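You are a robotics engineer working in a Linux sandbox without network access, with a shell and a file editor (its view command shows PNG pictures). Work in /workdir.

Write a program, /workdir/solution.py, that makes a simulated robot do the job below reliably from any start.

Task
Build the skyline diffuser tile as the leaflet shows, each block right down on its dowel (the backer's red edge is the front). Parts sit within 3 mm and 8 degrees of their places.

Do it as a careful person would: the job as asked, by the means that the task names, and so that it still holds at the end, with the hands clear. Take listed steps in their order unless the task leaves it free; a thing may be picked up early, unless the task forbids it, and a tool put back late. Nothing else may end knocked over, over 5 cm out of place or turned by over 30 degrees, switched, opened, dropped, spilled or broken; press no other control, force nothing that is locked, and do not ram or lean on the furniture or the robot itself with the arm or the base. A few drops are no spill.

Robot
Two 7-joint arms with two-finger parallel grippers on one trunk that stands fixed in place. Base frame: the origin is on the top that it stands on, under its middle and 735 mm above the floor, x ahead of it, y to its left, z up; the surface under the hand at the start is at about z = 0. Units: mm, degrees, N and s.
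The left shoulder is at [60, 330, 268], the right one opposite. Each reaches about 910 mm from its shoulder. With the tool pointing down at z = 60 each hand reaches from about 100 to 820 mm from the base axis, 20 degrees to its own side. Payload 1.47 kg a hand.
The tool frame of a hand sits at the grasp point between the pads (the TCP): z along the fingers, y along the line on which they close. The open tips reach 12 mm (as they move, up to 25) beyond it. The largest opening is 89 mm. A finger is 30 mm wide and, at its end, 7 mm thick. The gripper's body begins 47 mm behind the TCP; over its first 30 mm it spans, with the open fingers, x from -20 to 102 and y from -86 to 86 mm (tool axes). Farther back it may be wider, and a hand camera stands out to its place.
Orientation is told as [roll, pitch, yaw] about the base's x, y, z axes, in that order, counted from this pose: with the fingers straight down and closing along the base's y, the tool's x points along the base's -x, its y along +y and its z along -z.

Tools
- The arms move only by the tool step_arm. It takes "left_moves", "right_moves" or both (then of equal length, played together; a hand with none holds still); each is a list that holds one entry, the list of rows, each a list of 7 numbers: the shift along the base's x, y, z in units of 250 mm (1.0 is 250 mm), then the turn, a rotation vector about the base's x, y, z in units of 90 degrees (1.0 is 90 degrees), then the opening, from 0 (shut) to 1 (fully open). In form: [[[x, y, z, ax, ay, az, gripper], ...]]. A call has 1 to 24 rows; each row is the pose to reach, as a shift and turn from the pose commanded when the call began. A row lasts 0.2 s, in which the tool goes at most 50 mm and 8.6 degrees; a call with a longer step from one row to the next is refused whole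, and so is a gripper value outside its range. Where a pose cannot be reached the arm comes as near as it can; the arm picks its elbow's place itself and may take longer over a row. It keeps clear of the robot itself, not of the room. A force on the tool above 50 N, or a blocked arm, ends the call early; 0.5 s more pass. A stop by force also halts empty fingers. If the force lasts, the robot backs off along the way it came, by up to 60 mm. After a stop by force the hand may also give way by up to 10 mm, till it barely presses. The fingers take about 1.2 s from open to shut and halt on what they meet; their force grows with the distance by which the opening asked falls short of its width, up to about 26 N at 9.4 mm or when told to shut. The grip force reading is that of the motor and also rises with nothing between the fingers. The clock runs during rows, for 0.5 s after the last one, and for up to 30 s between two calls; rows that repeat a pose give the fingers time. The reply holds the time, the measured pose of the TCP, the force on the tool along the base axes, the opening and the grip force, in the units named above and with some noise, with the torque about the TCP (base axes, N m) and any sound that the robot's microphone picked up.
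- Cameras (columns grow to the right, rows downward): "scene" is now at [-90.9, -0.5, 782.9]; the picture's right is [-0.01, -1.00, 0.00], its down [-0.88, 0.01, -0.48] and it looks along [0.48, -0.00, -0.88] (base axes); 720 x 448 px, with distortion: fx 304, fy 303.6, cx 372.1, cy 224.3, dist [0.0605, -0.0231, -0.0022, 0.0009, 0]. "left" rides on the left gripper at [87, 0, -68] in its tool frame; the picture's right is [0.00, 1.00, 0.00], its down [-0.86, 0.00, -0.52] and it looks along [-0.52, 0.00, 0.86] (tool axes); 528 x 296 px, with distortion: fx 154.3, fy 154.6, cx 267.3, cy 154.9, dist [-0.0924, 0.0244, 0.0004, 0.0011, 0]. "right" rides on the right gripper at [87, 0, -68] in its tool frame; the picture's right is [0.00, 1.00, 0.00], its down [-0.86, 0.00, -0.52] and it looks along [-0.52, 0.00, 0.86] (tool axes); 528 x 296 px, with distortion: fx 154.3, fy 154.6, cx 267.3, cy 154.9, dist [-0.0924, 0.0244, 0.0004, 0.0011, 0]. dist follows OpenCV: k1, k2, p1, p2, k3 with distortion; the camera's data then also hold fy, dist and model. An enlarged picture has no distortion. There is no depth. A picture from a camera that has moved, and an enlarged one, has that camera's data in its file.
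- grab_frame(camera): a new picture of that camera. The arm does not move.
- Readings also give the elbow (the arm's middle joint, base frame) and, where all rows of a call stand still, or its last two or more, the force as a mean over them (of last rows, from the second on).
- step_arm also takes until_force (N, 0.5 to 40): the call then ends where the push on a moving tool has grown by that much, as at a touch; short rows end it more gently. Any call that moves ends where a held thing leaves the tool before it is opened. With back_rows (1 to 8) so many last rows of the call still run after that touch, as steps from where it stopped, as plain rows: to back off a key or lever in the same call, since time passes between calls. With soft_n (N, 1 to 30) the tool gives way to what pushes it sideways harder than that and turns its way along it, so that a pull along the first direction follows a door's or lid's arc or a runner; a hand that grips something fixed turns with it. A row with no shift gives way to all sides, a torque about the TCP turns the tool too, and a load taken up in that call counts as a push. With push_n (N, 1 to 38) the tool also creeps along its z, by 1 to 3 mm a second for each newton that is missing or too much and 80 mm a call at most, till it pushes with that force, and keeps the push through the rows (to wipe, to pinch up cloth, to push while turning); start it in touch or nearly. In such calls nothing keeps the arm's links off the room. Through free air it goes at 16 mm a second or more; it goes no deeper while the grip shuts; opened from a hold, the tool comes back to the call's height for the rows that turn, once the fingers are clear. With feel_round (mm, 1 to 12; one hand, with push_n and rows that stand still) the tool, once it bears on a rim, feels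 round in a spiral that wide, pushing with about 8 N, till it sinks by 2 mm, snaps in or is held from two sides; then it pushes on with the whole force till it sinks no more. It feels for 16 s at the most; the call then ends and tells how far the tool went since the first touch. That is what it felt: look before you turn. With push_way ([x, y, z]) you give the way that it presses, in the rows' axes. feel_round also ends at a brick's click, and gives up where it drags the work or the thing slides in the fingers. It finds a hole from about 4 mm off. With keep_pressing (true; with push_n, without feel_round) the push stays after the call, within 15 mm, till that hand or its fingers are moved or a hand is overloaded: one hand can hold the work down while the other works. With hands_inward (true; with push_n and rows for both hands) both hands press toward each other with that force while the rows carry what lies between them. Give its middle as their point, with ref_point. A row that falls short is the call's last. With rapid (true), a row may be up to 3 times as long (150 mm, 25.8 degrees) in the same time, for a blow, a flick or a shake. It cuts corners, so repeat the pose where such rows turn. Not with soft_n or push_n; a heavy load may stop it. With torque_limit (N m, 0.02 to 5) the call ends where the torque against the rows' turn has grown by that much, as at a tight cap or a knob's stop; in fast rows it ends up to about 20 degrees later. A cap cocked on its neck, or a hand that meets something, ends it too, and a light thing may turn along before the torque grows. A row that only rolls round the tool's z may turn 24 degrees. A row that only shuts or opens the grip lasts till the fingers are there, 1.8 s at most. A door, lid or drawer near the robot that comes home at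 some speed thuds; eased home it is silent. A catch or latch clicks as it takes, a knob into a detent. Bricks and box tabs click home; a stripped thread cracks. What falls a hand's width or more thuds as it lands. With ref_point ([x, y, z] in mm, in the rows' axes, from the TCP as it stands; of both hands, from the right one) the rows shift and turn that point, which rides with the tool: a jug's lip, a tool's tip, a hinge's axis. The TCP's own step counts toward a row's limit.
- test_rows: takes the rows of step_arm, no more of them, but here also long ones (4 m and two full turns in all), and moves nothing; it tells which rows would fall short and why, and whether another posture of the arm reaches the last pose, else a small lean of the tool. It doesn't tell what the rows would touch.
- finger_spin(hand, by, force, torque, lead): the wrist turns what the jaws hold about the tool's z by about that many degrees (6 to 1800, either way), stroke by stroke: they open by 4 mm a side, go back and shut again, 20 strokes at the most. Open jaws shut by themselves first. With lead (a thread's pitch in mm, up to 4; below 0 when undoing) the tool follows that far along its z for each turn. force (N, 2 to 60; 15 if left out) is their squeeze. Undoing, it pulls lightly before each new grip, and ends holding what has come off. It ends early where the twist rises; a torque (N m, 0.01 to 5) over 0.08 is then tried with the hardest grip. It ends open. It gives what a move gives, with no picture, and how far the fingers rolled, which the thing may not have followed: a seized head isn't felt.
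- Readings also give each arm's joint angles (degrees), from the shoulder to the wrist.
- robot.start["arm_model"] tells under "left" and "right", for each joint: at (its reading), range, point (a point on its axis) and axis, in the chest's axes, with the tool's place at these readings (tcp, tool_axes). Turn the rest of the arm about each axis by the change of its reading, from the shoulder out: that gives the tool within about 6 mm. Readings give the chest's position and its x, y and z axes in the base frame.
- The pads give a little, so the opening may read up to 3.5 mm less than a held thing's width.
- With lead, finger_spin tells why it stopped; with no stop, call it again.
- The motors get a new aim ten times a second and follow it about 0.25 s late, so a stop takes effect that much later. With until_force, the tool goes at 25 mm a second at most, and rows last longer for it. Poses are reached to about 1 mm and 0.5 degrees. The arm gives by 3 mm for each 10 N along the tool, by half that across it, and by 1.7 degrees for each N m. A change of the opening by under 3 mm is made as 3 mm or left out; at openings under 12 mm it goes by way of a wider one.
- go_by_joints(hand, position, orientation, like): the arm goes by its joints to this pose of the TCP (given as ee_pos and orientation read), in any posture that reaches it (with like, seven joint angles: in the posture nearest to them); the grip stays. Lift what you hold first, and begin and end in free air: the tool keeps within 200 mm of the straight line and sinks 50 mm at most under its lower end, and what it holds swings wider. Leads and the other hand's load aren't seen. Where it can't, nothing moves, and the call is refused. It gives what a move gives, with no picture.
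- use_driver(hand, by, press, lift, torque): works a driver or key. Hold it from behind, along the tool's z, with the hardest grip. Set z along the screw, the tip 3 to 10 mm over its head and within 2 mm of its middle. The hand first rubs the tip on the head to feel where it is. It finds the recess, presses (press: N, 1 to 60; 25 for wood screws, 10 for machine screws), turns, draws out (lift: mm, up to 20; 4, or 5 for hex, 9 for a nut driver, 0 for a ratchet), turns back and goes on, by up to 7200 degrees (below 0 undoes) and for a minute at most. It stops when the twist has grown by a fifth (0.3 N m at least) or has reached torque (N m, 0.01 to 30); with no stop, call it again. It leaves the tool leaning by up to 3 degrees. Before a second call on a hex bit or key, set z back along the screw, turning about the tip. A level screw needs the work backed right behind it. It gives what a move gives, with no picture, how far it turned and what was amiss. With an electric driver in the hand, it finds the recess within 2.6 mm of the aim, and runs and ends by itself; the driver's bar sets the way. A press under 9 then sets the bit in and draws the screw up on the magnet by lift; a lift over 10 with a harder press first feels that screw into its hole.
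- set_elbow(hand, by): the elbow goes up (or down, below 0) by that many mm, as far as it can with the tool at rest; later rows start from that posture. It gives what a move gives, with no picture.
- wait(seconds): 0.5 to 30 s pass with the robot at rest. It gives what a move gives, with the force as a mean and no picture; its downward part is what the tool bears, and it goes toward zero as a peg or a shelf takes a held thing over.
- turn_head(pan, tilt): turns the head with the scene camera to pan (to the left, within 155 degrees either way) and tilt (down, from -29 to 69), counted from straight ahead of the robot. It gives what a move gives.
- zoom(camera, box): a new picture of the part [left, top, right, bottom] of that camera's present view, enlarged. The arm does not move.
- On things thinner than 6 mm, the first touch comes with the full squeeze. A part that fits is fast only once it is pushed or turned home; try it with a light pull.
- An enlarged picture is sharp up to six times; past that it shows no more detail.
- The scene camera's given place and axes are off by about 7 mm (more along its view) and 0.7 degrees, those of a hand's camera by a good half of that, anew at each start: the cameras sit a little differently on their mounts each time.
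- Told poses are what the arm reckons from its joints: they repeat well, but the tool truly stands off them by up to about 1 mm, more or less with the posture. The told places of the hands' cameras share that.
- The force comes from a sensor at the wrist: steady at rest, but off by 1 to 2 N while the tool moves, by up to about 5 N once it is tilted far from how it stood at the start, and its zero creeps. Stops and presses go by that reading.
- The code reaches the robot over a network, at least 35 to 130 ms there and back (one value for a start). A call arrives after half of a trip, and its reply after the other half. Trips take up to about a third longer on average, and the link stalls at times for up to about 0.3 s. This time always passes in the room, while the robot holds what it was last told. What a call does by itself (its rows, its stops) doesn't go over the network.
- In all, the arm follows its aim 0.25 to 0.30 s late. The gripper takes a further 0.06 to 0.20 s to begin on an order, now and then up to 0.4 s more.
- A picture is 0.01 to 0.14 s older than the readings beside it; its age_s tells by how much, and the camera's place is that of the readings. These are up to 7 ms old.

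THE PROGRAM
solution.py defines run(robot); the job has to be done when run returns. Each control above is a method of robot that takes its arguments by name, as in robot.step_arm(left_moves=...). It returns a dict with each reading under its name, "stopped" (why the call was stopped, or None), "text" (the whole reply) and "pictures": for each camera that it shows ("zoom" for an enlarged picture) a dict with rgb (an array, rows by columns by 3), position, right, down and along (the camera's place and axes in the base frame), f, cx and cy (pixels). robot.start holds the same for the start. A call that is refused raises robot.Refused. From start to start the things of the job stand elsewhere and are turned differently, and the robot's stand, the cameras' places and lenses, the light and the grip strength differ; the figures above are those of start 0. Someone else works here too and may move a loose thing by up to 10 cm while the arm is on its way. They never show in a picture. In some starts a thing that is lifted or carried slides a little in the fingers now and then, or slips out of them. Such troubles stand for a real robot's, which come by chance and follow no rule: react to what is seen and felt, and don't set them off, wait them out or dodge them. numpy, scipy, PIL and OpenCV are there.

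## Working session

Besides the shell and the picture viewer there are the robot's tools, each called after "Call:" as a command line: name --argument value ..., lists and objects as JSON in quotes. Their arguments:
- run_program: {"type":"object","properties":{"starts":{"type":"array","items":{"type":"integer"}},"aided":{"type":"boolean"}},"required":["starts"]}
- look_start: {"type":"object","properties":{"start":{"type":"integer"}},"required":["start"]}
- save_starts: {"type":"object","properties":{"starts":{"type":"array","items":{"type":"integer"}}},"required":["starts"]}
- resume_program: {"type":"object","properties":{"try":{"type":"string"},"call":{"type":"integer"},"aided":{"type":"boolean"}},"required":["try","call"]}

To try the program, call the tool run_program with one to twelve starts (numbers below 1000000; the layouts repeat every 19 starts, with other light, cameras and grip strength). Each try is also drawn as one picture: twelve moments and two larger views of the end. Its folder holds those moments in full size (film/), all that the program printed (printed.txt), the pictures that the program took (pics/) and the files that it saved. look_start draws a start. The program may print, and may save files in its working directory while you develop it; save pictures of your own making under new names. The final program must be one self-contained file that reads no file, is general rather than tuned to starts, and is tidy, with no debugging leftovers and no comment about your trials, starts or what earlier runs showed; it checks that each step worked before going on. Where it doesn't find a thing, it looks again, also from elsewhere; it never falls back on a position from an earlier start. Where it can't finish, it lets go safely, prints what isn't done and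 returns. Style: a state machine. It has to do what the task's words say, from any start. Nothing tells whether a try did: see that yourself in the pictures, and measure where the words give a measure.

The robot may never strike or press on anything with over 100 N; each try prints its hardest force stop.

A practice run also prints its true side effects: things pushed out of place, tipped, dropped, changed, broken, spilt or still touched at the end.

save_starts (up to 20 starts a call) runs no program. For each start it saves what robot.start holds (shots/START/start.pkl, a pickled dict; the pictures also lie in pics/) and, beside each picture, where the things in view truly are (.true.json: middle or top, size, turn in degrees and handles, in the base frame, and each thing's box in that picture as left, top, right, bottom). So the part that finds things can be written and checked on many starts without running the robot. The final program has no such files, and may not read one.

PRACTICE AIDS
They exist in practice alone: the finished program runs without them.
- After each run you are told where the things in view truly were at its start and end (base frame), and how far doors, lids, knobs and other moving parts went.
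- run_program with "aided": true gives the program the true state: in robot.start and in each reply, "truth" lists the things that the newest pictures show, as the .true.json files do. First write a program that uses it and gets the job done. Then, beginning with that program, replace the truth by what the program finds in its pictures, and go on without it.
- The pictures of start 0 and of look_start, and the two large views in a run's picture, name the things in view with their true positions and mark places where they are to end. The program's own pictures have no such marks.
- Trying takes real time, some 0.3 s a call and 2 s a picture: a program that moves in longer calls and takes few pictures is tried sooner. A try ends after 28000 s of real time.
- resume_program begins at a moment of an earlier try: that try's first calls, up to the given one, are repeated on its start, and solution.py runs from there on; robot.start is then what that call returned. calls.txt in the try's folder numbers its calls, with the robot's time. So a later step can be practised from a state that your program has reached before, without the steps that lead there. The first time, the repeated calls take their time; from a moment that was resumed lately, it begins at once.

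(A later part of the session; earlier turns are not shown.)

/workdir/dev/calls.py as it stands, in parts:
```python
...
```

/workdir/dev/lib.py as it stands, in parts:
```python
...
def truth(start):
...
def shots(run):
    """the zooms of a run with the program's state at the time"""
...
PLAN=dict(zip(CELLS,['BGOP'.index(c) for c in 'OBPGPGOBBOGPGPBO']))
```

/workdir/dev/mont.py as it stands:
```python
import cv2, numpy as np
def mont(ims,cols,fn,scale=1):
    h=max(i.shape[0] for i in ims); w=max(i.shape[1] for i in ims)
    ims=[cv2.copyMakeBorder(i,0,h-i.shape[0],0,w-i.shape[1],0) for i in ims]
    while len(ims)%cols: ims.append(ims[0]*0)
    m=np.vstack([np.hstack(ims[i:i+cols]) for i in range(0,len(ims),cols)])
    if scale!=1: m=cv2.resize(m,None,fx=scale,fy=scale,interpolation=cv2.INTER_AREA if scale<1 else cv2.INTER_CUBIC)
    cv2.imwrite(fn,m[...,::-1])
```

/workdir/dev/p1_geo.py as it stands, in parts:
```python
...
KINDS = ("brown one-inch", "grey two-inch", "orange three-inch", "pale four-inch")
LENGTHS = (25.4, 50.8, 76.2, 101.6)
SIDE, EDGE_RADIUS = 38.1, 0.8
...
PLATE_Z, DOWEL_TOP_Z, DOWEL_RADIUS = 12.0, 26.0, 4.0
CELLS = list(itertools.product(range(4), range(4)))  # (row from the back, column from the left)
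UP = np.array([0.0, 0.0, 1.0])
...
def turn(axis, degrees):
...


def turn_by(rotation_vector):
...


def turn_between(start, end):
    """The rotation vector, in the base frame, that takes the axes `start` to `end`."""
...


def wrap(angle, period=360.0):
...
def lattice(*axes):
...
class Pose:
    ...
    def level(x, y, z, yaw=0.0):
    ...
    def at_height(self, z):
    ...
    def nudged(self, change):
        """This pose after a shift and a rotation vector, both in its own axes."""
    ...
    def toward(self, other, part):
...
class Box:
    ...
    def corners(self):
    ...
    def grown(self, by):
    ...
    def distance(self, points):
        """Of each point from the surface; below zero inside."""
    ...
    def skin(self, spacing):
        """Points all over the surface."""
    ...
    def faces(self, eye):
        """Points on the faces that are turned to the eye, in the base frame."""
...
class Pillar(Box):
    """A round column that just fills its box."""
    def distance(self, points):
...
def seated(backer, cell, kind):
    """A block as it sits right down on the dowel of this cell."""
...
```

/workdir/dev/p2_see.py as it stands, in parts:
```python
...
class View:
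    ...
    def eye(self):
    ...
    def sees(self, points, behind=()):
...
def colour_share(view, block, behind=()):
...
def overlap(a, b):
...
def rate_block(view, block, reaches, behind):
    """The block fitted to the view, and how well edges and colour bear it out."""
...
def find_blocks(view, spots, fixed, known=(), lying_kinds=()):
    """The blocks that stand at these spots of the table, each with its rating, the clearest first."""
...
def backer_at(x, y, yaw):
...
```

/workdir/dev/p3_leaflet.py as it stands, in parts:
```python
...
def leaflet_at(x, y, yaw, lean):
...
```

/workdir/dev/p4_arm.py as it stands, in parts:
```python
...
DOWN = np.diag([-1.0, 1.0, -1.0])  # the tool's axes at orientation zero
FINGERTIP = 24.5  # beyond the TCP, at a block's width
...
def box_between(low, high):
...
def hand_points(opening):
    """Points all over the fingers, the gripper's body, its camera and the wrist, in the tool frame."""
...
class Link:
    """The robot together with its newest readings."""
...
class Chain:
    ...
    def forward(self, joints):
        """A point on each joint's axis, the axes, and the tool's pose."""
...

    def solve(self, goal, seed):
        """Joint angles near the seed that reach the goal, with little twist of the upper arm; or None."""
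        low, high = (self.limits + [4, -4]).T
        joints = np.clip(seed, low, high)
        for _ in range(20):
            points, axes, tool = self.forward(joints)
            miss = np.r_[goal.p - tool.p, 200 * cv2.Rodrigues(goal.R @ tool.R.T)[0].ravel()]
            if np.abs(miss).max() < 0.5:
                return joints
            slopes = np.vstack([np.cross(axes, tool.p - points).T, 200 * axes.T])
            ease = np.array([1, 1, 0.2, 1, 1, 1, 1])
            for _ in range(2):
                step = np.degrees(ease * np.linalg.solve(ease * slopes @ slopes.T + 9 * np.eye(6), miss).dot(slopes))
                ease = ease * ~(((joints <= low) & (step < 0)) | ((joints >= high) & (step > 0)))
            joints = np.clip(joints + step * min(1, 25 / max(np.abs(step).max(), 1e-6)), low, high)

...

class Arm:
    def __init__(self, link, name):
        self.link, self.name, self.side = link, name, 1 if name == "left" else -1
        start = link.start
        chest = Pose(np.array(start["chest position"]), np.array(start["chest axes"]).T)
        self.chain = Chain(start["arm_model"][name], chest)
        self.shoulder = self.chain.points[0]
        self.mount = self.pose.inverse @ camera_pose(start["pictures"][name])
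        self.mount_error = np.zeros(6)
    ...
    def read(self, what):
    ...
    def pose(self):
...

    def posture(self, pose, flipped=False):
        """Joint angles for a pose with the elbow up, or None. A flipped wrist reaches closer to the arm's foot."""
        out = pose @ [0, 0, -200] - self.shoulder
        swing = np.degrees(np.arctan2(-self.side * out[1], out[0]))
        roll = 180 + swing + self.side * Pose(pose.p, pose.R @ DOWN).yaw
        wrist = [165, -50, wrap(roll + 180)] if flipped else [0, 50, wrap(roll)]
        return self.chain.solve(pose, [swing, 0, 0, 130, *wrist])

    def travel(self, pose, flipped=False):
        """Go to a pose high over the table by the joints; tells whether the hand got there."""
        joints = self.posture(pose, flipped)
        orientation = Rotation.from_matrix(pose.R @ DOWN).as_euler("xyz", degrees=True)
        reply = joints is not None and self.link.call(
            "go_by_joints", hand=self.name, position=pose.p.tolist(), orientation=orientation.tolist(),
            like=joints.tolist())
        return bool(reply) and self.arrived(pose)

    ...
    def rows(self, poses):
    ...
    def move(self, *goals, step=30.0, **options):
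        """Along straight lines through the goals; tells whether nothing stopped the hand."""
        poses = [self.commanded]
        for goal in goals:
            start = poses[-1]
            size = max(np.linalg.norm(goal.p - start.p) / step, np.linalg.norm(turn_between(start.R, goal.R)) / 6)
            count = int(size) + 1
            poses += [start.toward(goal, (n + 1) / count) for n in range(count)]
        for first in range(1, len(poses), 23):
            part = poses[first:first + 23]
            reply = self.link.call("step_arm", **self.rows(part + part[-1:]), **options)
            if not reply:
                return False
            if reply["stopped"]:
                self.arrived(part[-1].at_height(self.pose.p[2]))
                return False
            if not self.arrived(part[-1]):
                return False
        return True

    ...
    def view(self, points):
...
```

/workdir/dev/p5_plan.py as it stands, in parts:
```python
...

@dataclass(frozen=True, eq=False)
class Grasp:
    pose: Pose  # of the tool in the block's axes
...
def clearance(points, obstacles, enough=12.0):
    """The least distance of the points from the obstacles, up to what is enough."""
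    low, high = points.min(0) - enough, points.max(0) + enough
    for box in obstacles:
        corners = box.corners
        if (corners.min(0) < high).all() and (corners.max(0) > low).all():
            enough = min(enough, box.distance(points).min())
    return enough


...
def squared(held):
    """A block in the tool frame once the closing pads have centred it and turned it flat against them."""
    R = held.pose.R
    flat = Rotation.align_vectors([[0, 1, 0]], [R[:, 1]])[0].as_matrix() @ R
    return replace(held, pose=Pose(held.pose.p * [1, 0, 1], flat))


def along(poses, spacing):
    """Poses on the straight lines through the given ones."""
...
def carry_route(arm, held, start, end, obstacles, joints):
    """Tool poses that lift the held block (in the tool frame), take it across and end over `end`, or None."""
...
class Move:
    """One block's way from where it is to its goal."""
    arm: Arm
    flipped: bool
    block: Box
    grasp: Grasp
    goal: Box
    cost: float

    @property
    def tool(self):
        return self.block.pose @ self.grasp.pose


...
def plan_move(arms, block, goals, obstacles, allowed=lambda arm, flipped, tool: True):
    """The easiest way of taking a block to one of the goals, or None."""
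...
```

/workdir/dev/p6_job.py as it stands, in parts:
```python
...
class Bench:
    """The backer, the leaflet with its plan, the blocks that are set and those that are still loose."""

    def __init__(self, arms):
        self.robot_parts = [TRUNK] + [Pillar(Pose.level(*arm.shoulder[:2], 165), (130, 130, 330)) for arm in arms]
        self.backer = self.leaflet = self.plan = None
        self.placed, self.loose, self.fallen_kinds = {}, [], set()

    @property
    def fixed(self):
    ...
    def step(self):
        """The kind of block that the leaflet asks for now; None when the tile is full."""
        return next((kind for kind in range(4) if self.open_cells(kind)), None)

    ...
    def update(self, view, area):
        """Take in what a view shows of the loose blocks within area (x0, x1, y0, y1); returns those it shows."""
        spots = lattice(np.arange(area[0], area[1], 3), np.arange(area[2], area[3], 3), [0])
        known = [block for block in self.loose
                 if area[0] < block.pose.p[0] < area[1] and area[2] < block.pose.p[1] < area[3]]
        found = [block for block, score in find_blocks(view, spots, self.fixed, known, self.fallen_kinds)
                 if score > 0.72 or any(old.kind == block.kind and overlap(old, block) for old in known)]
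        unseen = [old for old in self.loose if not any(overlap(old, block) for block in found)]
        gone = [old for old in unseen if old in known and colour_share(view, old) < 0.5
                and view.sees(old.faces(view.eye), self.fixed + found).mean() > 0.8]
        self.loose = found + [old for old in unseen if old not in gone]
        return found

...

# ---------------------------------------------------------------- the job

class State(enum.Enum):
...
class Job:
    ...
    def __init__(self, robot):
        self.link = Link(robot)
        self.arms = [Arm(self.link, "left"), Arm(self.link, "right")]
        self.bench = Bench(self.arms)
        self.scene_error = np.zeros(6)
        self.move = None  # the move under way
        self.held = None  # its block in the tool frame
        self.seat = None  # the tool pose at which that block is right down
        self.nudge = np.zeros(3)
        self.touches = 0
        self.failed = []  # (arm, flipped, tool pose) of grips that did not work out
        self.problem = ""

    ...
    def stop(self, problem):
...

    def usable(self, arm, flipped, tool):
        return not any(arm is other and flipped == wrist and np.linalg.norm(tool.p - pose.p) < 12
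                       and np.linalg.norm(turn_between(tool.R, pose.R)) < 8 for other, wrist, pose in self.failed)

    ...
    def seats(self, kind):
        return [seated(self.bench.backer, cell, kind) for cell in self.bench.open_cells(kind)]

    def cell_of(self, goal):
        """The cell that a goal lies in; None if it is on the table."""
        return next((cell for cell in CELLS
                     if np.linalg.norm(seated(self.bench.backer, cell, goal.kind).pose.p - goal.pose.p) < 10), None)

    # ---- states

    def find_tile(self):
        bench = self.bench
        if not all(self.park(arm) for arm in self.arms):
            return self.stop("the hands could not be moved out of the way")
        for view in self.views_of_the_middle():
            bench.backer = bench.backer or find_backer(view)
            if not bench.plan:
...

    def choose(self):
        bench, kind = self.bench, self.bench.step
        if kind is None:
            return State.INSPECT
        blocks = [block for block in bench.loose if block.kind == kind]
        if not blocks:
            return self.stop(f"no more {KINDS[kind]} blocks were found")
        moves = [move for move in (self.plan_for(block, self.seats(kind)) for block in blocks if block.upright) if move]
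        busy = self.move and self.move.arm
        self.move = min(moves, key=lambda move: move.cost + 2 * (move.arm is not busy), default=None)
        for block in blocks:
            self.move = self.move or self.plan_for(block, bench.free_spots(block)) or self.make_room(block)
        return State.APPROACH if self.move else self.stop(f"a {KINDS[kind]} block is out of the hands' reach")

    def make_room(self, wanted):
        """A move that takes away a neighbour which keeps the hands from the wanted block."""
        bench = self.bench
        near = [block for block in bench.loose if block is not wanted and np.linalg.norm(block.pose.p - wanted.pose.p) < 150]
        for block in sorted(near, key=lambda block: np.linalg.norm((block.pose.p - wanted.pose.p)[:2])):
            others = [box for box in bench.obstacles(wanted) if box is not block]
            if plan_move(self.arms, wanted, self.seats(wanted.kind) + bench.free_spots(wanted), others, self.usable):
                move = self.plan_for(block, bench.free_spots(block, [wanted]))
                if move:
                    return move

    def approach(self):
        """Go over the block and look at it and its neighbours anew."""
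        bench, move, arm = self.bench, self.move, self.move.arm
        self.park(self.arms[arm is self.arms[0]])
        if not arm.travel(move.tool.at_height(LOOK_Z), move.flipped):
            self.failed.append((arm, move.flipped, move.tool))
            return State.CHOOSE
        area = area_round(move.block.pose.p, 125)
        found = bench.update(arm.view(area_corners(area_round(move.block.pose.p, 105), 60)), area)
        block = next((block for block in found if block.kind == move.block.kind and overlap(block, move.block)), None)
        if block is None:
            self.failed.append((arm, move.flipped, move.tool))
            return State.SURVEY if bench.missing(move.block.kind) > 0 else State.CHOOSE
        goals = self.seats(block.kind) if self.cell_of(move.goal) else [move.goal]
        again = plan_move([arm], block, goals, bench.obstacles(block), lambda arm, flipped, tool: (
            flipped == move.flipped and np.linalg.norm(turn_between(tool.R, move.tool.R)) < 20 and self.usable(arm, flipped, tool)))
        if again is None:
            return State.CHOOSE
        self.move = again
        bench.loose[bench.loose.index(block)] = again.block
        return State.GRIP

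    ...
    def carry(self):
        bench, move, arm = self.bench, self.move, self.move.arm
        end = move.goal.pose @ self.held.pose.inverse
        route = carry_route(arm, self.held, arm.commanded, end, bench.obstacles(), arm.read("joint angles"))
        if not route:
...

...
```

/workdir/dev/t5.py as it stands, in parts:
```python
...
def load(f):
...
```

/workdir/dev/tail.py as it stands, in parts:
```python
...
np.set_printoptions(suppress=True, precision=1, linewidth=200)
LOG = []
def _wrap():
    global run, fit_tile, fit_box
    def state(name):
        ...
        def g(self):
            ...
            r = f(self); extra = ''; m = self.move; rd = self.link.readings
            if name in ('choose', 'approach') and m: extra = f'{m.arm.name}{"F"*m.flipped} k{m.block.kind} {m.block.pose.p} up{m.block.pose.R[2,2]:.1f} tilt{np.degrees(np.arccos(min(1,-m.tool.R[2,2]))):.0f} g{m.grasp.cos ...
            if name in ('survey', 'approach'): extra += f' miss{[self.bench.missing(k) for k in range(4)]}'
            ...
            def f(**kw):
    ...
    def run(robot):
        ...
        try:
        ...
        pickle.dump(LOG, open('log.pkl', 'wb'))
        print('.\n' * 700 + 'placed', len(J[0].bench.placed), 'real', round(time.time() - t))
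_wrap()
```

```bash
cd /workdir/dev; python3 - <<'EOF'
s=open('tail.py').read()
s=s.replace("print('.\\n' * 700 + 'placed'","open('trace.txt', 'w').write('\\n'.join(TRACE) + '\\n')\n        say('placed'")
s=s.replace("LOG = []\n","LOG = []; TRACE = []; say = print\ndef print(*a):\n    TRACE.append(' '.join(map(str, a)))\n    if str(a[0]).startswith(('Not', 'Trace')): say(*a)\n")
open('tail.py','w').write(s)
EOF
cd ..; grep -v '^\.$' runs/011_start7/printed.txt | cut -c1-220; python3 dev/calls.py runs/011_start7 117 124 70 e
```

```text
3 t4 cpu0.1 find_tile->CALIBRATE OBPGPGOBBOGPGPBO [555.1 -70.9 132.5]
26 t37 cpu0.7 calibrate->SURVEY [338.7  10.6] -6.57 [-2.8 -4.1 -2.9 -0.7  0.1  0.1] [339.1  10.2] -6.54 [-2.   3.7 -0.4 -0.1 -0.2 -0.1]
37 t60 cpu3.2 survey->CHOOSE  miss[0, 2, 1, 3]
37 t60 cpu0.6 choose->APPROACH left k0 [365.5 163.6  12.7] up1.0 tilt0 g1.4 c2.1 -> (2, 0)
40 t65 cpu0.6 approach->GRIP left k0 [365.5 164.   12.7] up1.0 tilt0 g1.4 c4.1 -> (2, 0) miss[0, 1, 1, 3]
50 t82 cpu0.0 aim->LOWER held [ 1.1  0.1 -0.4] [ 0.   0.1 -0. ] ['s0.75', 'tile[-0.1 -0.2] -0.02 s1.00']
51 t85 cpu0.0 lower->RELEASE off [-0.1 -0.3 -0. ] rot[-0.  -0.1  0.1] []
54 t90 cpu0.6 choose->APPROACH left k0 [192.5 -15.5  12.7] up1.0 tilt0 g1.4 c2.8 -> (3, 2)
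56 t92 cpu0.3 approach->GRIP left k0 [192.2 -16.   12.7] up1.0 tilt0 g1.4 c2.9 -> (3, 2) miss[0, 1, 1, 3]
66 t109 cpu0.0 aim->LOWER held [ 0.1  0.2 -0.3] [-0. -0. -0.] ['s0.96', 'tile[0.2 0.1] 0.01 s0.80']
67 t112 cpu0.0 lower->RELEASE off [ 0.1 -0.4  0.3] rot[0.  0.  0.1] []
70 t117 cpu0.6 choose->APPROACH left k0 [ 220.7 -133.1   12.7] up1.0 tilt0 g1.4 c6.8 -> (1, 3)
72 t121 cpu0.5 approach->GRIP left k0 [ 220.7 -132.3   12.7] up1.0 tilt0 g1.4 c6.7 -> (1, 3) miss[0, 1, 1, 3]
82 t138 cpu0.0 aim->LOWER held [0.1 0.2 0.2] [ 0.  -0.1 -0. ] ['s0.93', 'tile[-0.3 -0.3] 0.06 s0.62']
83 t140 cpu0.0 lower->RELEASE off [0.4 0.2 0.4] rot[ 0.1 -0.  -0.2] []
86 t146 cpu0.4 choose->APPROACH left k0 [249.2 202.9  12.7] up1.0 tilt15 g5.4 c9.2 -> (0, 1)
88 t148 cpu0.6 approach->GRIP left k0 [249.7 202.5  12.7] up1.0 tilt15 g5.4 c9.2 -> (0, 1) miss[0, 1, 1, 3]
98 t165 cpu0.1 aim->LOWER held [-0.2 -0.   0.2] [-0.  -0.2  0. ] ['s0.96', 'tile[ 0.1 -0.7] 0.11 s0.50']
99 t168 cpu0.0 lower->RELEASE off [ 0.4 -0.5  0.4] rot[ 0.2 -0.  -0.1] []
102 t173 cpu0.8 choose->APPROACH left k1 [429.1 187.6  25.4] up1.0 tilt0 g0.0 c1.0 -> (1, 1)
104 t177 cpu0.4 approach->GRIP left k1 [429.5 187.7  25.4] up1.0 tilt0 g0.0 c1.0 -> (1, 1) miss[0, 1, 1, 3]
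114 t193 cpu0.0 aim->LOWER held [0.6 0.2 0.2] [ 0.  0. -0.] ['s0.71', 'tile[-0.2 -0.6] 0.04 s0.86']
115 t197 cpu0.0 lower->RELEASE off [0.5 0.1 0.2] rot[ 0.   0.1 -0.2] []
118 t201 cpu0.8 choose->APPROACH left k1 [200.9 284.5  25.4] up1.0 tilt15 g3.0 c4.6 -> (3, 0)
120 t205 cpu0.3 approach->GRIP left k1 [201.3 284.   25.4] up1.0 tilt15 g3.0 c4.6 -> (3, 0) miss[0, 1, 1, 3]
   STOP step_arm stopped in row 3 (left hand): the arm was blocked (forearm on something outside); the commanded pose is now the measured one
124 t213 cpu0.0 grip->APPROACH 
126 t215 cpu0.4 approach->GRIP left k1 [201.2 284.3  25.4] up1.0 tilt15 g5.4 c7.0 -> (3, 0) miss[0, 1, 1, 3]
136 t230 cpu0.1 aim->LOWER held [0.3 0.  0.2] [-0.  -0.1  0. ] ['s0.96', 'tile[ 1.2 -1.6] 0.39 s0.89']
137 t234 cpu0.0 lower->RELEASE off [0.4 0.3 0.2] rot[-0.1  0.  -0.1] []
140 t239 cpu0.6 choose->APPROACH left k1 [ 192.6 -222.9   25.4] up1.0 tilt0 g0.0 c9.0 -> (2, 2)
142 t242 cpu0.5 approach->GRIP left k1 [ 193.1 -222.6   25.4] up1.0 tilt0 g0.0 c9.0 -> (2, 2) miss[0, 1, 0, 3]
152 t258 cpu0.1 aim->LOWER held [ 0.3  0.1 -0. ] [-0.  -0.1 -0. ] ['s1.00', 'tile[ 0.7 -0.3] -0.09 s0.91']
154 t265 cpu0.0 lower->RELEASE off [ 0.4 -0.2  0.4] rot[ 0.  -0.   0.2] []
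157 t270 cpu0.0 choose->GIVE_UP left k1 [ 193.1 -222.6   25.4] up1.0 tilt0 g0.0 c9.0 -> (2, 2)
Not finished: no more grey two-inch blocks were found
157 t270 cpu0.0 give_up->DONE 
placed 7 real 214
117 199.6 step l 5 [ 0.  0. 30.] [0. 0. 0.] 45 | [360.6  26.2  96.2] [ 0.1  0.  83.3] F [-0.4  0.   0.1] T [ 10. -50.   0.] w 44.9  el [115. 282. 557.]
118 201.3 step l 5 [  0.    0.  103.7] [0. 0. 0.] 45 | [360.8  26.  200. ] [ 0.   0.  83.3] F [-0.4  0.1  0.2] T [-10. -60.   0.] w 44.9  el [ 68. 309. 565.]
-- choose
-- approach
119 204.7 go_b l 1 [0 0 0] [0 0 0] 0 | [204.3 286.7 200. ] [   0.1  -15.3 -141.6] F [-0.4 -0.2  0.5] T [ 50. -90.  10.] w 44.9  el [-170.  340.  457.]
120 zoom left [165, 0, 379, 176]
-- grip
121 test_rows  
122 206.8 step l 4 [  0.4  -0.5 -53.9] [ 0.  -0.   0.5] 52 | [204.6 286.7 145.9] [   0.   -15.3 -141.2] F [-0.6  0.3  0.4] T [ -20. -100.   40.] w 52.0  el [-164.  339.  464.]
123 210.6 step l 20 [  0.    0.  -92.3] [0. 0. 0.] 52 | [202.8 287.  128.6] [  -0.1  -15.1 -140.6] F [-0.6  0.   0.3] T [  20. -120.   20.] w 52.0 stopped in row 5 (left hand): the arm was blocked (forearm on somethin el [-84. 584. 325.]
124 212.8 step l 4 [ 0.   0.  71.4] [0. 0. 0.] 52 | [202.3 286.5 153.2] [   0.2  -14.7 -140.5] F [-0.5  0.   0.2] T [ 20. -90.  20.] w 52.0 stopped in row 3 (left hand): the arm was blocked (forearm on somethin el [-88. 579. 337.]
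-- approach
```

```bash
cd /workdir/dev; python3 - <<'EOF'
from lib import *
L=pickle.load(open('../runs/011_start7/log.pkl','rb'))
for e in L:
    if e['t'] in('step_arm','go_by_joints') and (85<=e['call']<=96 or 118<=e['call']<=136): print(e['call'],e['t'][:4],np.int32(e['r']['left_ee_pos']),np.int32(e['r']['left_joint angles']),np.int32(e['r']['left_elbow']))
    if e['t']=='test_rows' and e['call']==121: print(e['r']['text'])
T=truth(7)
class A: shoulder=np.array([60,330,268.])
class B: shoulder=np.array([60,-330,268.])
S=[s for s in shots('011_start7') if s.state=='survey']
for s,area in zip(S[:2],((0, 620, -50, 520), (0, 620, -520, 50))):
    b=Bench([A,B]); b.backer=s.backer; b.leaflet=s.leaflet; v=s.view()
    spots = lattice(np.arange(area[0], area[1], 3), np.arange(area[2], area[3], 3), [0])
    print(s.err,[(f.kind,f.pose.p[:2].round().tolist(),round(float(sc),2)) for f,sc in find_blocks(v,spots,b.fixed)])
    print([(t.kind,round(float(rate_block(v,t,(4,2,1),b.fixed)[1]),2)) for t in T if area[2]<t.pose.p[1]<area[3]])
EOF
```

```text
85 step [351 -51  78] [ 51  14   1 125   0  39 -43] [137 232 537]
86 step [351 -50 199] [ 50   3   2 117   0  58 -43] [103 274 557]
87 go_b [252 202 199] [ 27 -35   0 151   6  78  20] [-53 387 537]
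90 step [253 202 146] [ 27 -30   1 157   6  67  18] [-33 375 547]
91 step [253 201  40] [ 27 -12   2 164   9  41  15] [ 49 333 566]
93 step [253 201  40] [ 27 -12   2 164   9  41  15] [ 49 333 566]
94 step [253 201  50] [ 27 -14   2 164   8  44  15] [ 38 338 564]
95 step [403  22 168] [ 30  11   8 111   6  70  29] [152 267 543]
96 step [403  22  75] [ 30  19   8 116   5  56  28] [183 248 526]
118 step [360  26 200] [ 28  -6  16 128   2  57 -53] [ 68 309 565]
119 go_b [204 286 200] [  2 -60  -1 164   8  88  39] [-170  340  457]
every row is in reach
122 step [204 286 145] [  2 -59   0 172   9  78  37] [-163  338  464]
123 step [202 287 128] [ 52 -84 -53 172 -38  91  85] [-84 584 325]
124 step [202 286 153] [ 51 -83 -46 169 -31  91  84] [-88 579 336]
125 go_b [204 285 199] [  2 -61   0 164   9  88  39] [-170  339  455]
128 step [204 286 146] [  2 -59   0 172   9  78  38] [-166  339  460]
129 step [204 286  65] [ -5 -47  13 181  22  59  27] [-118  302  504]
131 step [204 286  65] [ -5 -47  12 181  22  59  27] [-118  302  504]
132 step [204 285  75] [ -5 -49  12 180  21  62  28] [-129  300  495]
133 step [287  79 193] [-11 -44  46 150  49  67  88] [-106  256  503]
134 step [288  80 113] [-14 -34  58 156  58  51  82] [-67 250 523]
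136 step [288  77 109] [-15 -33  59 156  58  49  82] [-63 249 526]
[-4.97  0.79  2.81  0.28  0.29  0.55] []
[(2, 0.0), (0, 0.0), (3, 0.0), (1, 0.0), (0, 0.0), (0, 0.0), (2, 0.0), (1, 0.0), (3, 0.0)]
[-4.97  0.79  2.81  0.28  0.29  0.55] []
[(3, 0.0), (1, 0.0), (2, 0.0), (0, 0.0), (1, 0.0), (3, 0.0), (0, 0.0), (2, 0.0)]
```

```bash
cd /workdir/dev; cat > t10.py <<'EOF'
from lib import *
from scipy.optimize import minimize
class R: pass
r=R(); r.start=pickle.load(open('../shots/7/start.pkl','rb')); link=Link(r); a=Arm(link,'left')
L=[e for e in pickle.load(open('../runs/011_start7/log.pkl','rb')) if e['t'] in('step_arm','go_by_joints')]
P=lambda r:Pose(np.array(r['left_ee_pos']),turn('xyz',r['left_orientation'])@DOWN)
def follow(q,poses,w,lam):
    q=np.array(q,float)
    for goal in poses:
        for _ in range(3):
            points,axes,tool=a.chain.forward(q)
            miss=np.r_[goal.p-tool.p,200*cv2.Rodrigues(goal.R@tool.R.T)[0].ravel()]
            J=np.vstack([np.cross(axes,tool.p-points).T,200*axes.T])
            q+=np.degrees(w*(np.linalg.solve(w*J@J.T+lam*np.eye(6),miss)@J))
    return q
for p,e in zip(L,L[1:]):
    if e['t']!='step_arm' or 'left_moves' not in e['kw'] or e['r']['stopped']: continue
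    s=P(p['r']); rows=np.array(e['kw']['left_moves'][0])
    if np.linalg.norm(rows[-1,:2])*250<20: continue
    poses=[Pose(s.p+x[:3]*250,turn_by(x[3:6]*90)@s.R) for x in rows]
    q=follow(p['r']['left_joint angles'],poses,np.ones(7),1)
    print(e['call'],np.int32(p['r']['left_joint angles']),np.int32(e['r']['left_joint angles']),np.int32(q),np.int32(e['r']['left_elbow']),np.int32(a.chain.forward(q)[0][3]))
EOF
python3 t10.py
```

```text
47 [ 28  -1   0 154   0  27 -87] [ 31 -14  12 142   3  51 -55] [ 31 -14  12 142   3  51 -55] [ 34 332 564] [ 34 332 564]
63 [ 66   2   2 149   0  28 -74] [  63   -9   -7  137   -1   51 -128] [  65   -8   -8  137   -1   51 -128] [ 68 328 566] [ 70 327 565]
79 [ 62  20   8 124  -4  35  -7] [ 48   6   3 120   0  53 -43] [ 50   5   2 121   0  52 -43] [112 265 554] [111 265 554]
95 [ 27 -14   2 164   8  44  15] [ 30  11   8 111   6  70  29] [ 31  11   7 111   6  69  29] [152 267 543] [151 266 544]
111 [ 20   3   0 143   0  32 -84] [ 29  -5  15 130   1  54 -52] [ 29  -5  15 130   1  54 -52] [ 75 305 564] [ 75 305 564]
133 [ -5 -49  12 180  21  62  28] [-11 -44  46 150  49  67  88] [-12 -44  46 150  49  67  88] [-106  256  503] [-108  254  501]
149 [ 73  30   3 104  -2  45   8] [ 55  -5  -2 130   0  54 -43] [ 57  -5  -4 131   0  54 -43] [ 76 311 565] [ 76 312 564]
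```

```bash
cd /workdir/dev; python3 - <<'EOF'
s=open('p4_arm.py').read()
a=s.index('    def solve(self'); b=s.index('class Arm:')
s=s[:a]+'''    def solve(self, goal, seed, fixed=()):
        """The joint angles that reach the goal by the least motion from the seed, or None."""
        joints, free = np.array(seed, float), np.setdiff1d(range(7), fixed)
        for _ in range(15):
            points, axes, tool = self.forward(joints)
            miss = np.r_[goal.p - tool.p, 200 * cv2.Rodrigues(goal.R @ tool.R.T)[0].ravel()]
            if np.abs(miss).max() < 2.0:
                return joints
            slopes = np.vstack([np.cross(axes, tool.p - points).T, 200 * axes.T])[:, free]
            step = np.degrees(np.linalg.solve(slopes @ slopes.T + 9 * np.eye(6), miss) @ slopes)
            joints[free] += step * min(1, 25 / np.abs(step).max())

    def within_limits(self, joints):
        return joints is not None and (joints > self.limits[:, 0] + 6).all() and (joints < self.limits[:, 1] - 6).all()

    def limbs(self, joints):
        """Points from the elbow to the wrist."""
        return np.linspace(*self.forward(joints)[0][3:5], 8)


'''+s[b:]
a=s.index('    def posture(self'); b=s.index('        orientation = Rotation')
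s=s[:a]+'''    def posture(self, pose, twist=0):
        """Joint angles for a pose with the elbow up, or None. A twisted forearm reaches closer to the arm's foot."""
        out = pose @ [0, 0, -200] - self.shoulder
        swing = np.degrees(np.arctan2(-self.side * out[1], out[0]))
        roll = 180 + swing + self.side * Pose(pose.p, pose.R @ DOWN).yaw
        wrist = [twist, -50, wrap(roll + 180)] if twist else [0, 50, wrap(roll)]
        joints = self.chain.solve(pose, [swing, 0, 0, 130, *wrist], fixed=[4 if twist else 2])
        if joints is not None:
            joints[6] = wrap(joints[6])
        return joints if self.chain.within_limits(joints) else None

    def travel(self, pose, twist=0):
        """Go to a pose high over the table by the joints; tells whether the hand got there."""
        joints = self.posture(pose, twist)
'''+s[b:]
open('p4_arm.py','w').write(s)
EOF
cat > p5_bench.py <<'EOF'


# ---------------------------------------------------------------- what is known of the table

TABLE = box_between((-500, -1500, -100), (1500, 1500, 0))
TRUNK = [Pillar(Pose.level(0, 0, 30), (110, 110, 60)), box_between((-60, -25, 0), (28, 25, 300))]


def area_round(point, reach):
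    return point[0] - reach, point[0] + reach, point[1] - reach, point[1] + reach


def area_corners(area, height=0.0):
    return lattice(area[:2], area[2:], (0, height))


def apart(a, b):
    return np.linalg.norm((a.pose.p - b.pose.p)[:2])


class Bench:
    """The backer, the leaflet with its plan, the blocks that are set and those that are still loose."""

    def __init__(self, arms):
        self.robot_parts = TRUNK + [Pillar(Pose.level(*arm.shoulder[:2], 165), (130, 130, 330)) for arm in arms]
        self.backer = self.leaflet = self.plan = None
        self.placed, self.loose, self.fallen_kinds = {}, [], set()

    @property
    def fixed(self):
        stand = replace(self.leaflet, pose=self.leaflet.pose.nudged([45, 0, 0, 0, 0, 0])).grown((50, 5, 5))
        return [self.backer, stand, *self.robot_parts, *self.placed.values()]

    def obstacles(self, *but):
        return self.fixed + [block for block in self.loose if block not in but]

    def open_cells(self, kind):
        return [cell for cell in CELLS if self.plan[cell] == kind and cell not in self.placed]

    def seats(self, kind):
        return [seated(self.backer, cell, kind) for cell in self.open_cells(kind)]

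    def cell_under(self, block):
        """The cell that a block stands on; None if it is elsewhere."""
        return next((cell for cell in CELLS if apart(seated(self.backer, cell, 0), block) < 10), None)

    @property
    def step(self):
        """The kind of block that the leaflet asks for now; None when the tile is full."""
        return next((kind for kind in range(4) if self.open_cells(kind)), None)

    def missing(self, kind):
        return len(self.open_cells(kind)) - sum(block.kind == kind for block in self.loose)

    def update(self, view, area):
        """Take in what a view shows of the loose blocks within area (x0, x1, y0, y1); returns those it shows."""
        spots = lattice(np.arange(area[0], area[1], 3), np.arange(area[2], area[3], 3), [0])
        known = [block for block in self.loose
                 if area[0] < block.pose.p[0] < area[1] and area[2] < block.pose.p[1] < area[3]]
        found = [block for block, score in find_blocks(view, spots, self.fixed, known, self.fallen_kinds)
                 if score > 0.72 or any(old.kind == block.kind and overlap(old, block) for old in known)]
        unseen = [old for old in self.loose if not any(overlap(old, block) for block in found)]
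        gone = [old for old in unseen if old in known and colour_share(view, old) < 0.5
                and view.sees(old.faces(view.eye), self.fixed + found).mean() > 0.8]
        self.loose = found + [old for old in unseen if old not in gone]
        return found

    def free_spots(self, block, away_from=()):
        """A few places for the block on open table, the best first."""
        x, y = self.backer.pose.p[:2]
        spots = lattice(np.arange(170, x + 140, 25), np.arange(y - 350, y + 351, 25), [10])
        room = np.min([box.distance(spots) for box in self.obstacles(block)]
                      + [box.distance(spots) - 50 for box in away_from] + [self.backer.distance(spots) - 15]
                      + [box.distance(spots) - 150 for box in self.robot_parts[-2:]], axis=0)
        merit = np.minimum(room, 90) - np.linalg.norm(spots - block.pose.p, axis=1) / 10
        best = [n for n in np.argsort(-merit) if room[n] > 45][:20:4]
        return [Box.block(block.kind, Pose.level(*spots[n, :2], LENGTHS[block.kind] / 2)) for n in best]
EOF
git rm -q p5_plan.py 2>/dev/null; rm -f p5_plan.py; mv p6_job.py p7_job.py
cat > p6_plan.py <<'EOF'


# ---------------------------------------------------------------- planning a pick and its placing

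LOOK_Z = 200.0  # of the TCP while the hand looks at a block from above
CARRY_Z = PLATE_Z + max(LENGTHS) + 14  # of a carried block's lowest point
RELEASE_OPENING = SIDE + 7
ELBOW_ROOM = 480.0  # to the left of the backer's middle, where the table meets a wall


@dataclass(frozen=True, eq=False)
class Grasp:
    pose: Pose  # of the tool in the block's axes
    opening: float
    cost: float


@dataclass(frozen=True, eq=False)
class Move:
    """One block's way from where it is to its goal."""
    arm: Arm
    twist: float
    block: Box
    grasp: Grasp
    goal: Box
    cost: float

    @property
    def tool(self):
        return self.block.pose @ self.grasp.pose


@functools.lru_cache
def grasps(kind):
    """Grips across the block near its upper end: upright or leaning, deep or shallow; the best first."""
    found = []
    for lean, depth, opening in itertools.product((0, 15, -15, 30, -30, 45, -45), (21, 14, 9), (52, 45)):
        if depth < LENGTHS[kind] - 8:
            R = turn("y", lean) @ DOWN
            pads = UP * (LENGTHS[kind] / 2 - depth + 10)
            cost = (abs(lean) + 21 - depth + 52 - opening) / 5
            found.append(Grasp(Pose(pads - (FINGERTIP - 10) * R[:, 2], R), opening, cost))
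    return sorted(found, key=lambda grasp: grasp.cost)


def clearance(points, obstacles, enough=12.0):
    """The least distance of the points from the obstacles, up to what is enough."""
    low, high = points.min(0) - enough, points.max(0) + enough
    for box in obstacles:
        if (box.corners.min(0) < high).all() and (box.corners.max(0) > low).all():
            enough = min(enough, box.distance(points).min())
    return enough


def quarter_turns(block):
    return [replace(block, pose=block.pose.nudged([0, 0, 0, 0, 0, yaw])) for yaw in (0, 90, 180, 270)]


def squared(held):
    """A block in the tool frame once the closing pads have centred it and turned it flat against them."""
    flat = Rotation.align_vectors([[0, 1, 0]], [held.pose.R[:, 1]])[0].as_matrix() @ held.pose.R
    return replace(held, pose=Pose(held.pose.p * [1, 0, 1], flat))


def points_down(tool):
    return tool.R[2, 2] < -0.6 and abs(tool.R[2, 1]) < 0.5


class Planner:
    def __init__(self, bench, arms):
        self.bench, self.arms = bench, arms
        self.failures = []  # (arm, twist, tool pose) of grips that did not work out

    def has_failed(self, arm, twist, tool):
        return any(arm is other and twist == forearm and np.linalg.norm(tool.p - pose.p) < 15
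                   and np.linalg.norm(turn_between(tool.R, pose.R)) < 8 for other, forearm, pose in self.failures)

    def follow(self, arm, joints, poses):
        """The joint angles after straight moves through the poses; None if the arm would bind or hit something."""
        for pose in along(poses, 60, 20):
            joints = arm.chain.solve(pose, joints)
            if not arm.chain.within_limits(joints):
                return None
            limbs = arm.chain.limbs(joints)
            if limbs[0, 1] > self.bench.backer.pose.p[1] + ELBOW_ROOM or np.hypot(*limbs.T[:2]).min() < 110:
                return None
        return joints

    def awkwardness(self, arm, tool, joints):
        """Grows as the hand or the elbow reaches out of the work area, and as the arm is stretched or folded."""
        middle = self.bench.backer.pose.p
        hand, elbow = tool @ hand_points(SIDE)[::7] - middle, arm.chain.limbs(joints)[0] - middle
        beyond = [np.abs(hand[:, 1]).max() - 430, hand[:, 0].max() - 250, 2 * (elbow[1] - ELBOW_ROOM + 40),
                  2 * (90 - joints[3]), 4 * (joints[3] - 163), -arm.side * tool.p[1] / 4]
        return np.maximum(beyond, 0).sum() / 15

    def route(self, arm, joints, held, start, end, obstacles):
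        """Tool poses that lift a held block (in the tool frame), take it across and end over `end`; or None."""
        load = np.vstack([hand_points(SIDE)[::7], held.skin(20)])
        hang = max(pose.p[2] - (pose @ load)[:, 2].min() for pose in [start, *along([start, end], 1000, 10)])
        halfway = start.toward(end, 0.5).R
        for corner in ([], [Pose(np.r_[end.p[0], start.p[1:]], halfway)], [Pose(np.r_[start.p[0], end.p[1:]], halfway)]):
            route = [pose.at_height(CARRY_Z + hang) for pose in (start, *corner, end)]
            if (self.follow(arm, joints, [start, *route, end]) is not None
                    and all(clearance(pose @ load, obstacles) > 8 for pose in along(route, 25, 8))):
                return route

    def best_goal(self, arm, joints, held, start, goals, obstacles):
        """The goal that the held block is brought to most easily, with its route and its cost; or None."""
        ends = [(goal, goal.pose @ held.pose.inverse) for spot in goals for goal in quarter_turns(spot)]
        ends = [(np.linalg.norm(turn_between(start.R, end.R)) / 90 + np.linalg.norm(end.p - start.p) / 200, goal, end)
                for goal, end in ends if points_down(end)]
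        for cost, goal, end in sorted(ends, key=lambda entry: entry[0]):
            if clearance(end @ hand_points(RELEASE_OPENING), [TABLE, *obstacles]) > 1.5:
                route = self.route(arm, joints, held, start, end, obstacles)
                if route:
                    return goal, route, cost

    def postures(self, tool, like):
        """Each arm and twist with which the tool can come down on this pose, and the joint angles there."""
        for arm, twist in itertools.product(self.arms, (0, 150, -150)):
            if like and (arm is not like.arm or twist != like.twist):
                continue
            if self.has_failed(arm, twist, tool) or (twist and np.linalg.norm((tool.p - arm.shoulder)[:2]) > 220):
                continue
            above = tool.at_height(LOOK_Z)
            joints = arm.posture(above, twist)
            joints = None if joints is None else self.follow(arm, joints, [above, tool])
            if joints is not None:
                yield arm, twist, joints

    def move(self, block, goals, like=None, without=None):
        """The easiest way of taking a block to one of the goals, or None; with `like`, from nearly the same side."""
        obstacles, best = self.bench.obstacles(block, without), None
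        for grasp, turned in itertools.product(grasps(block.kind), quarter_turns(block)):
            tool = turned.pose @ grasp.pose
            if best and grasp.cost >= best.cost - 2:
                break
            if not points_down(tool) or (like and np.linalg.norm(turn_between(tool.R, like.tool.R)) > 20):
                continue
            gap = clearance(tool @ hand_points(grasp.opening), obstacles)
            if gap < 3 or clearance(tool @ hand_points(SIDE), [TABLE]) < 3:
                continue
            for arm, twist, joints in self.postures(tool, like):
                cost = grasp.cost + abs(twist) / 15 + (12 - gap) ** 2 / 12 + self.awkwardness(arm, tool, joints)
                if not best or cost < best.cost - 1:
                    found = self.best_goal(arm, joints, replace(turned, pose=grasp.pose.inverse), tool, goals, obstacles)
                    if found and (not best or cost + found[2] < best.cost):
                        best = Move(arm, twist, turned, grasp, found[0], cost + found[2])
        return best

    def make_room(self, wanted):
        """A move that takes away a neighbour which keeps the hands from the wanted block."""
        bench = self.bench
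        goals = bench.seats(wanted.kind) + bench.free_spots(wanted)
        for block in sorted(bench.loose, key=lambda block: apart(block, wanted)):
            if 0 < apart(block, wanted) < 150 and self.move(wanted, goals, without=block):
                move = self.move(block, bench.free_spots(block, [wanted]))
                if move:
                    return move

    def next_move(self, busy_arm):
        """A block of the present step goes to its seat; failing that, it or a neighbour goes to open table."""
        bench = self.bench
        blocks = [block for block in bench.loose if block.kind == bench.step]
        direct = filter(None, (self.move(block, bench.seats(block.kind)) for block in blocks if block.upright))
        move = min(direct, key=lambda move: move.cost + 2 * (move.arm is not busy_arm), default=None)
        for block in blocks:
            move = move or self.move(block, bench.free_spots(block)) or self.make_room(block)
        return move
EOF
python3 - <<'EOF'
s=open('p1_geo.py').read()
s=s.replace('''@dataclass(frozen=True, eq=False)
class Box:''','''def along(poses, mm, degrees):
    """Poses on the straight lines through the given ones, after the first, at most so far apart."""
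    between = []
    for start, end in zip(poses, poses[1:]):
        steps = int(max(np.linalg.norm(end.p - start.p) / mm, np.linalg.norm(turn_between(start.R, end.R)) / degrees)) + 1
        between += [start.toward(end, (n + 1) / steps) for n in range(steps)]
    return between


@dataclass(frozen=True, eq=False)
class Box:''')
open('p1_geo.py','w').write(s)
s=open('p4_arm.py').read()
a=s.index("        poses = [self.commanded]\n"); b=s.index("            part = poses[first")
s=s[:a]+'''        poses = along([self.commanded, *goals], step, 6)
        for first in range(0, len(poses), 23):
'''+s[b:]
open('p4_arm.py','w').write(s)
s=open('p7_job.py').read()
s='\n\n'+s[s.index('# ---------------------------------------------------------------- the job'):]
s=s.replace("        self.failed = []  # (arm, flipped, tool pose) of grips that did not work out\n","")
s=s.replace("        self.scene_error = np","        self.planner = Planner(self.bench, self.arms)\n        self.scene_error = np")
a=s.index("    def usable("); b=s.index("    # ---- states")
s=s[:a]+'''    def note_failure(self):
        self.planner.failures.append((self.move.arm, self.move.twist, self.move.tool))

'''+s[b:]
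a=s.index("    def choose("); b=s.index("    def approach(")
s=s[:a]+'''    def choose(self):
        kind = self.bench.step
        if kind is None:
            return State.INSPECT
        if not any(block.kind == kind for block in self.bench.loose):
            return self.stop(f"no more {KINDS[kind]} blocks were found")
        self.move = self.planner.next_move(self.move and self.move.arm)
        return State.APPROACH if self.move else self.stop(f"a {KINDS[kind]} block is out of the hands' reach")

'''+s[b:]
s=s.replace("self.failed.append((arm, move.flipped, move.tool))","self.note_failure()").replace("move.flipped","move.twist").replace("self.cell_of(","bench.cell_under(").replace("self.seats(","bench.seats(")
a=s.index("        again = plan_move("); b=s.index("        if again is None")
s=s[:a]+"        again = self.planner.move(block, goals, like=move)\n"+s[b:]
s=s.replace('route = carry_route(arm, self.held, arm.commanded, end, bench.obstacles(), arm.read("joint angles"))','route = self.planner.route(arm, arm.read("joint angles"), self.held, arm.commanded, end, bench.obstacles())')
open('p7_job.py','w').write(s)
s=open('tail.py').read()
s=s.replace('{"F"*m.flipped}','{m.twist or ""}').replace("self.cell_of(","self.bench.cell_under(")
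open('tail.py','w').write(s)
EOF
cat > t6.py <<'EOF'
from lib import *
class R: pass
import sys
for lay in map(int,sys.argv[1:]):
    r=R(); r.start=pickle.load(open(f'../shots/{lay}/start.pkl','rb')); link=Link(r); arms=[Arm(link,'left'),Arm(link,'right')]
    T=truth(lay); C=np.mean([t.pose.p for t in T],0); b=Bench(arms); P=Planner(b,arms)
    b.backer=backer_at(C[0]+10,C[1],-6.5); b.leaflet=leaflet_at(C[0]+190,C[1]-20,-4,30); b.plan=PLAN; b.loose=T
    out=[]; t0=time.time(); m=None; n=0
    while b.step is not None and n<24:
        n+=1; m=P.next_move(m and m.arm)
        if not m:
            t=[t for t in b.loose if t.kind==b.step][0]; out.append(f'FAIL{t.kind}{t.pose.p[:2]}'); b.loose.remove(t); c=b.open_cells(t.kind)[0]; b.placed[c]=seated(b.backer,c,t.kind); continue
        b.loose=[t for t in b.loose if apart(t,m.block)>1]; c=b.cell_under(m.goal)
        if c: b.placed[c]=m.goal
        else: b.loose.append(m.goal)
        if m.cost>12 or not c: out.append(f'{m.arm.name[0]}{m.twist or ""}k{m.block.kind}{m.block.pose.p[:2].round()} c{m.cost:.1f} tilt{np.degrees(np.arccos(-m.tool.R[2,2])):.0f}'+('' if c else f' ASIDE{m.goal.pose.p[:2].round()}'))
    print(lay,round(time.time()-t0),out,flush=True)
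EOF
export OMP_NUM_THREADS=1; python3 t6.py 0 1 2 3 4 5 6 7 8 9 & python3 t6.py 10 11 12 13 14 15 16 17 18; wait
```

```text
10 7 ['lk0[378.  98.] c12.6 tilt30', 'rk3[ 427. -339.] c0.4 tilt0 ASIDE[ 445. -381.]', 'rk1[ 115. -241.] c14.8 tilt45']
0 8 ['lk2[357. 267.] c0.6 tilt0 ASIDE[395. 363.]']
1 7 []
11 11 []
2 9 ['lk3[454. 236.] c0.7 tilt0 ASIDE[495. 301.]']
12 7 []
13 5 []
3 11 []
14 7 []
15 10 []
4 14 []
5 5 []
16 8 []
6 8 []
17 8 []
18 5 []
7 8 []
8 10 []
9 26 ['lk1[354. 164.] c6.5 tilt15 ASIDE[ 395. -326.]', 'rk1[  22. -185.] c12.4 tilt30']
```

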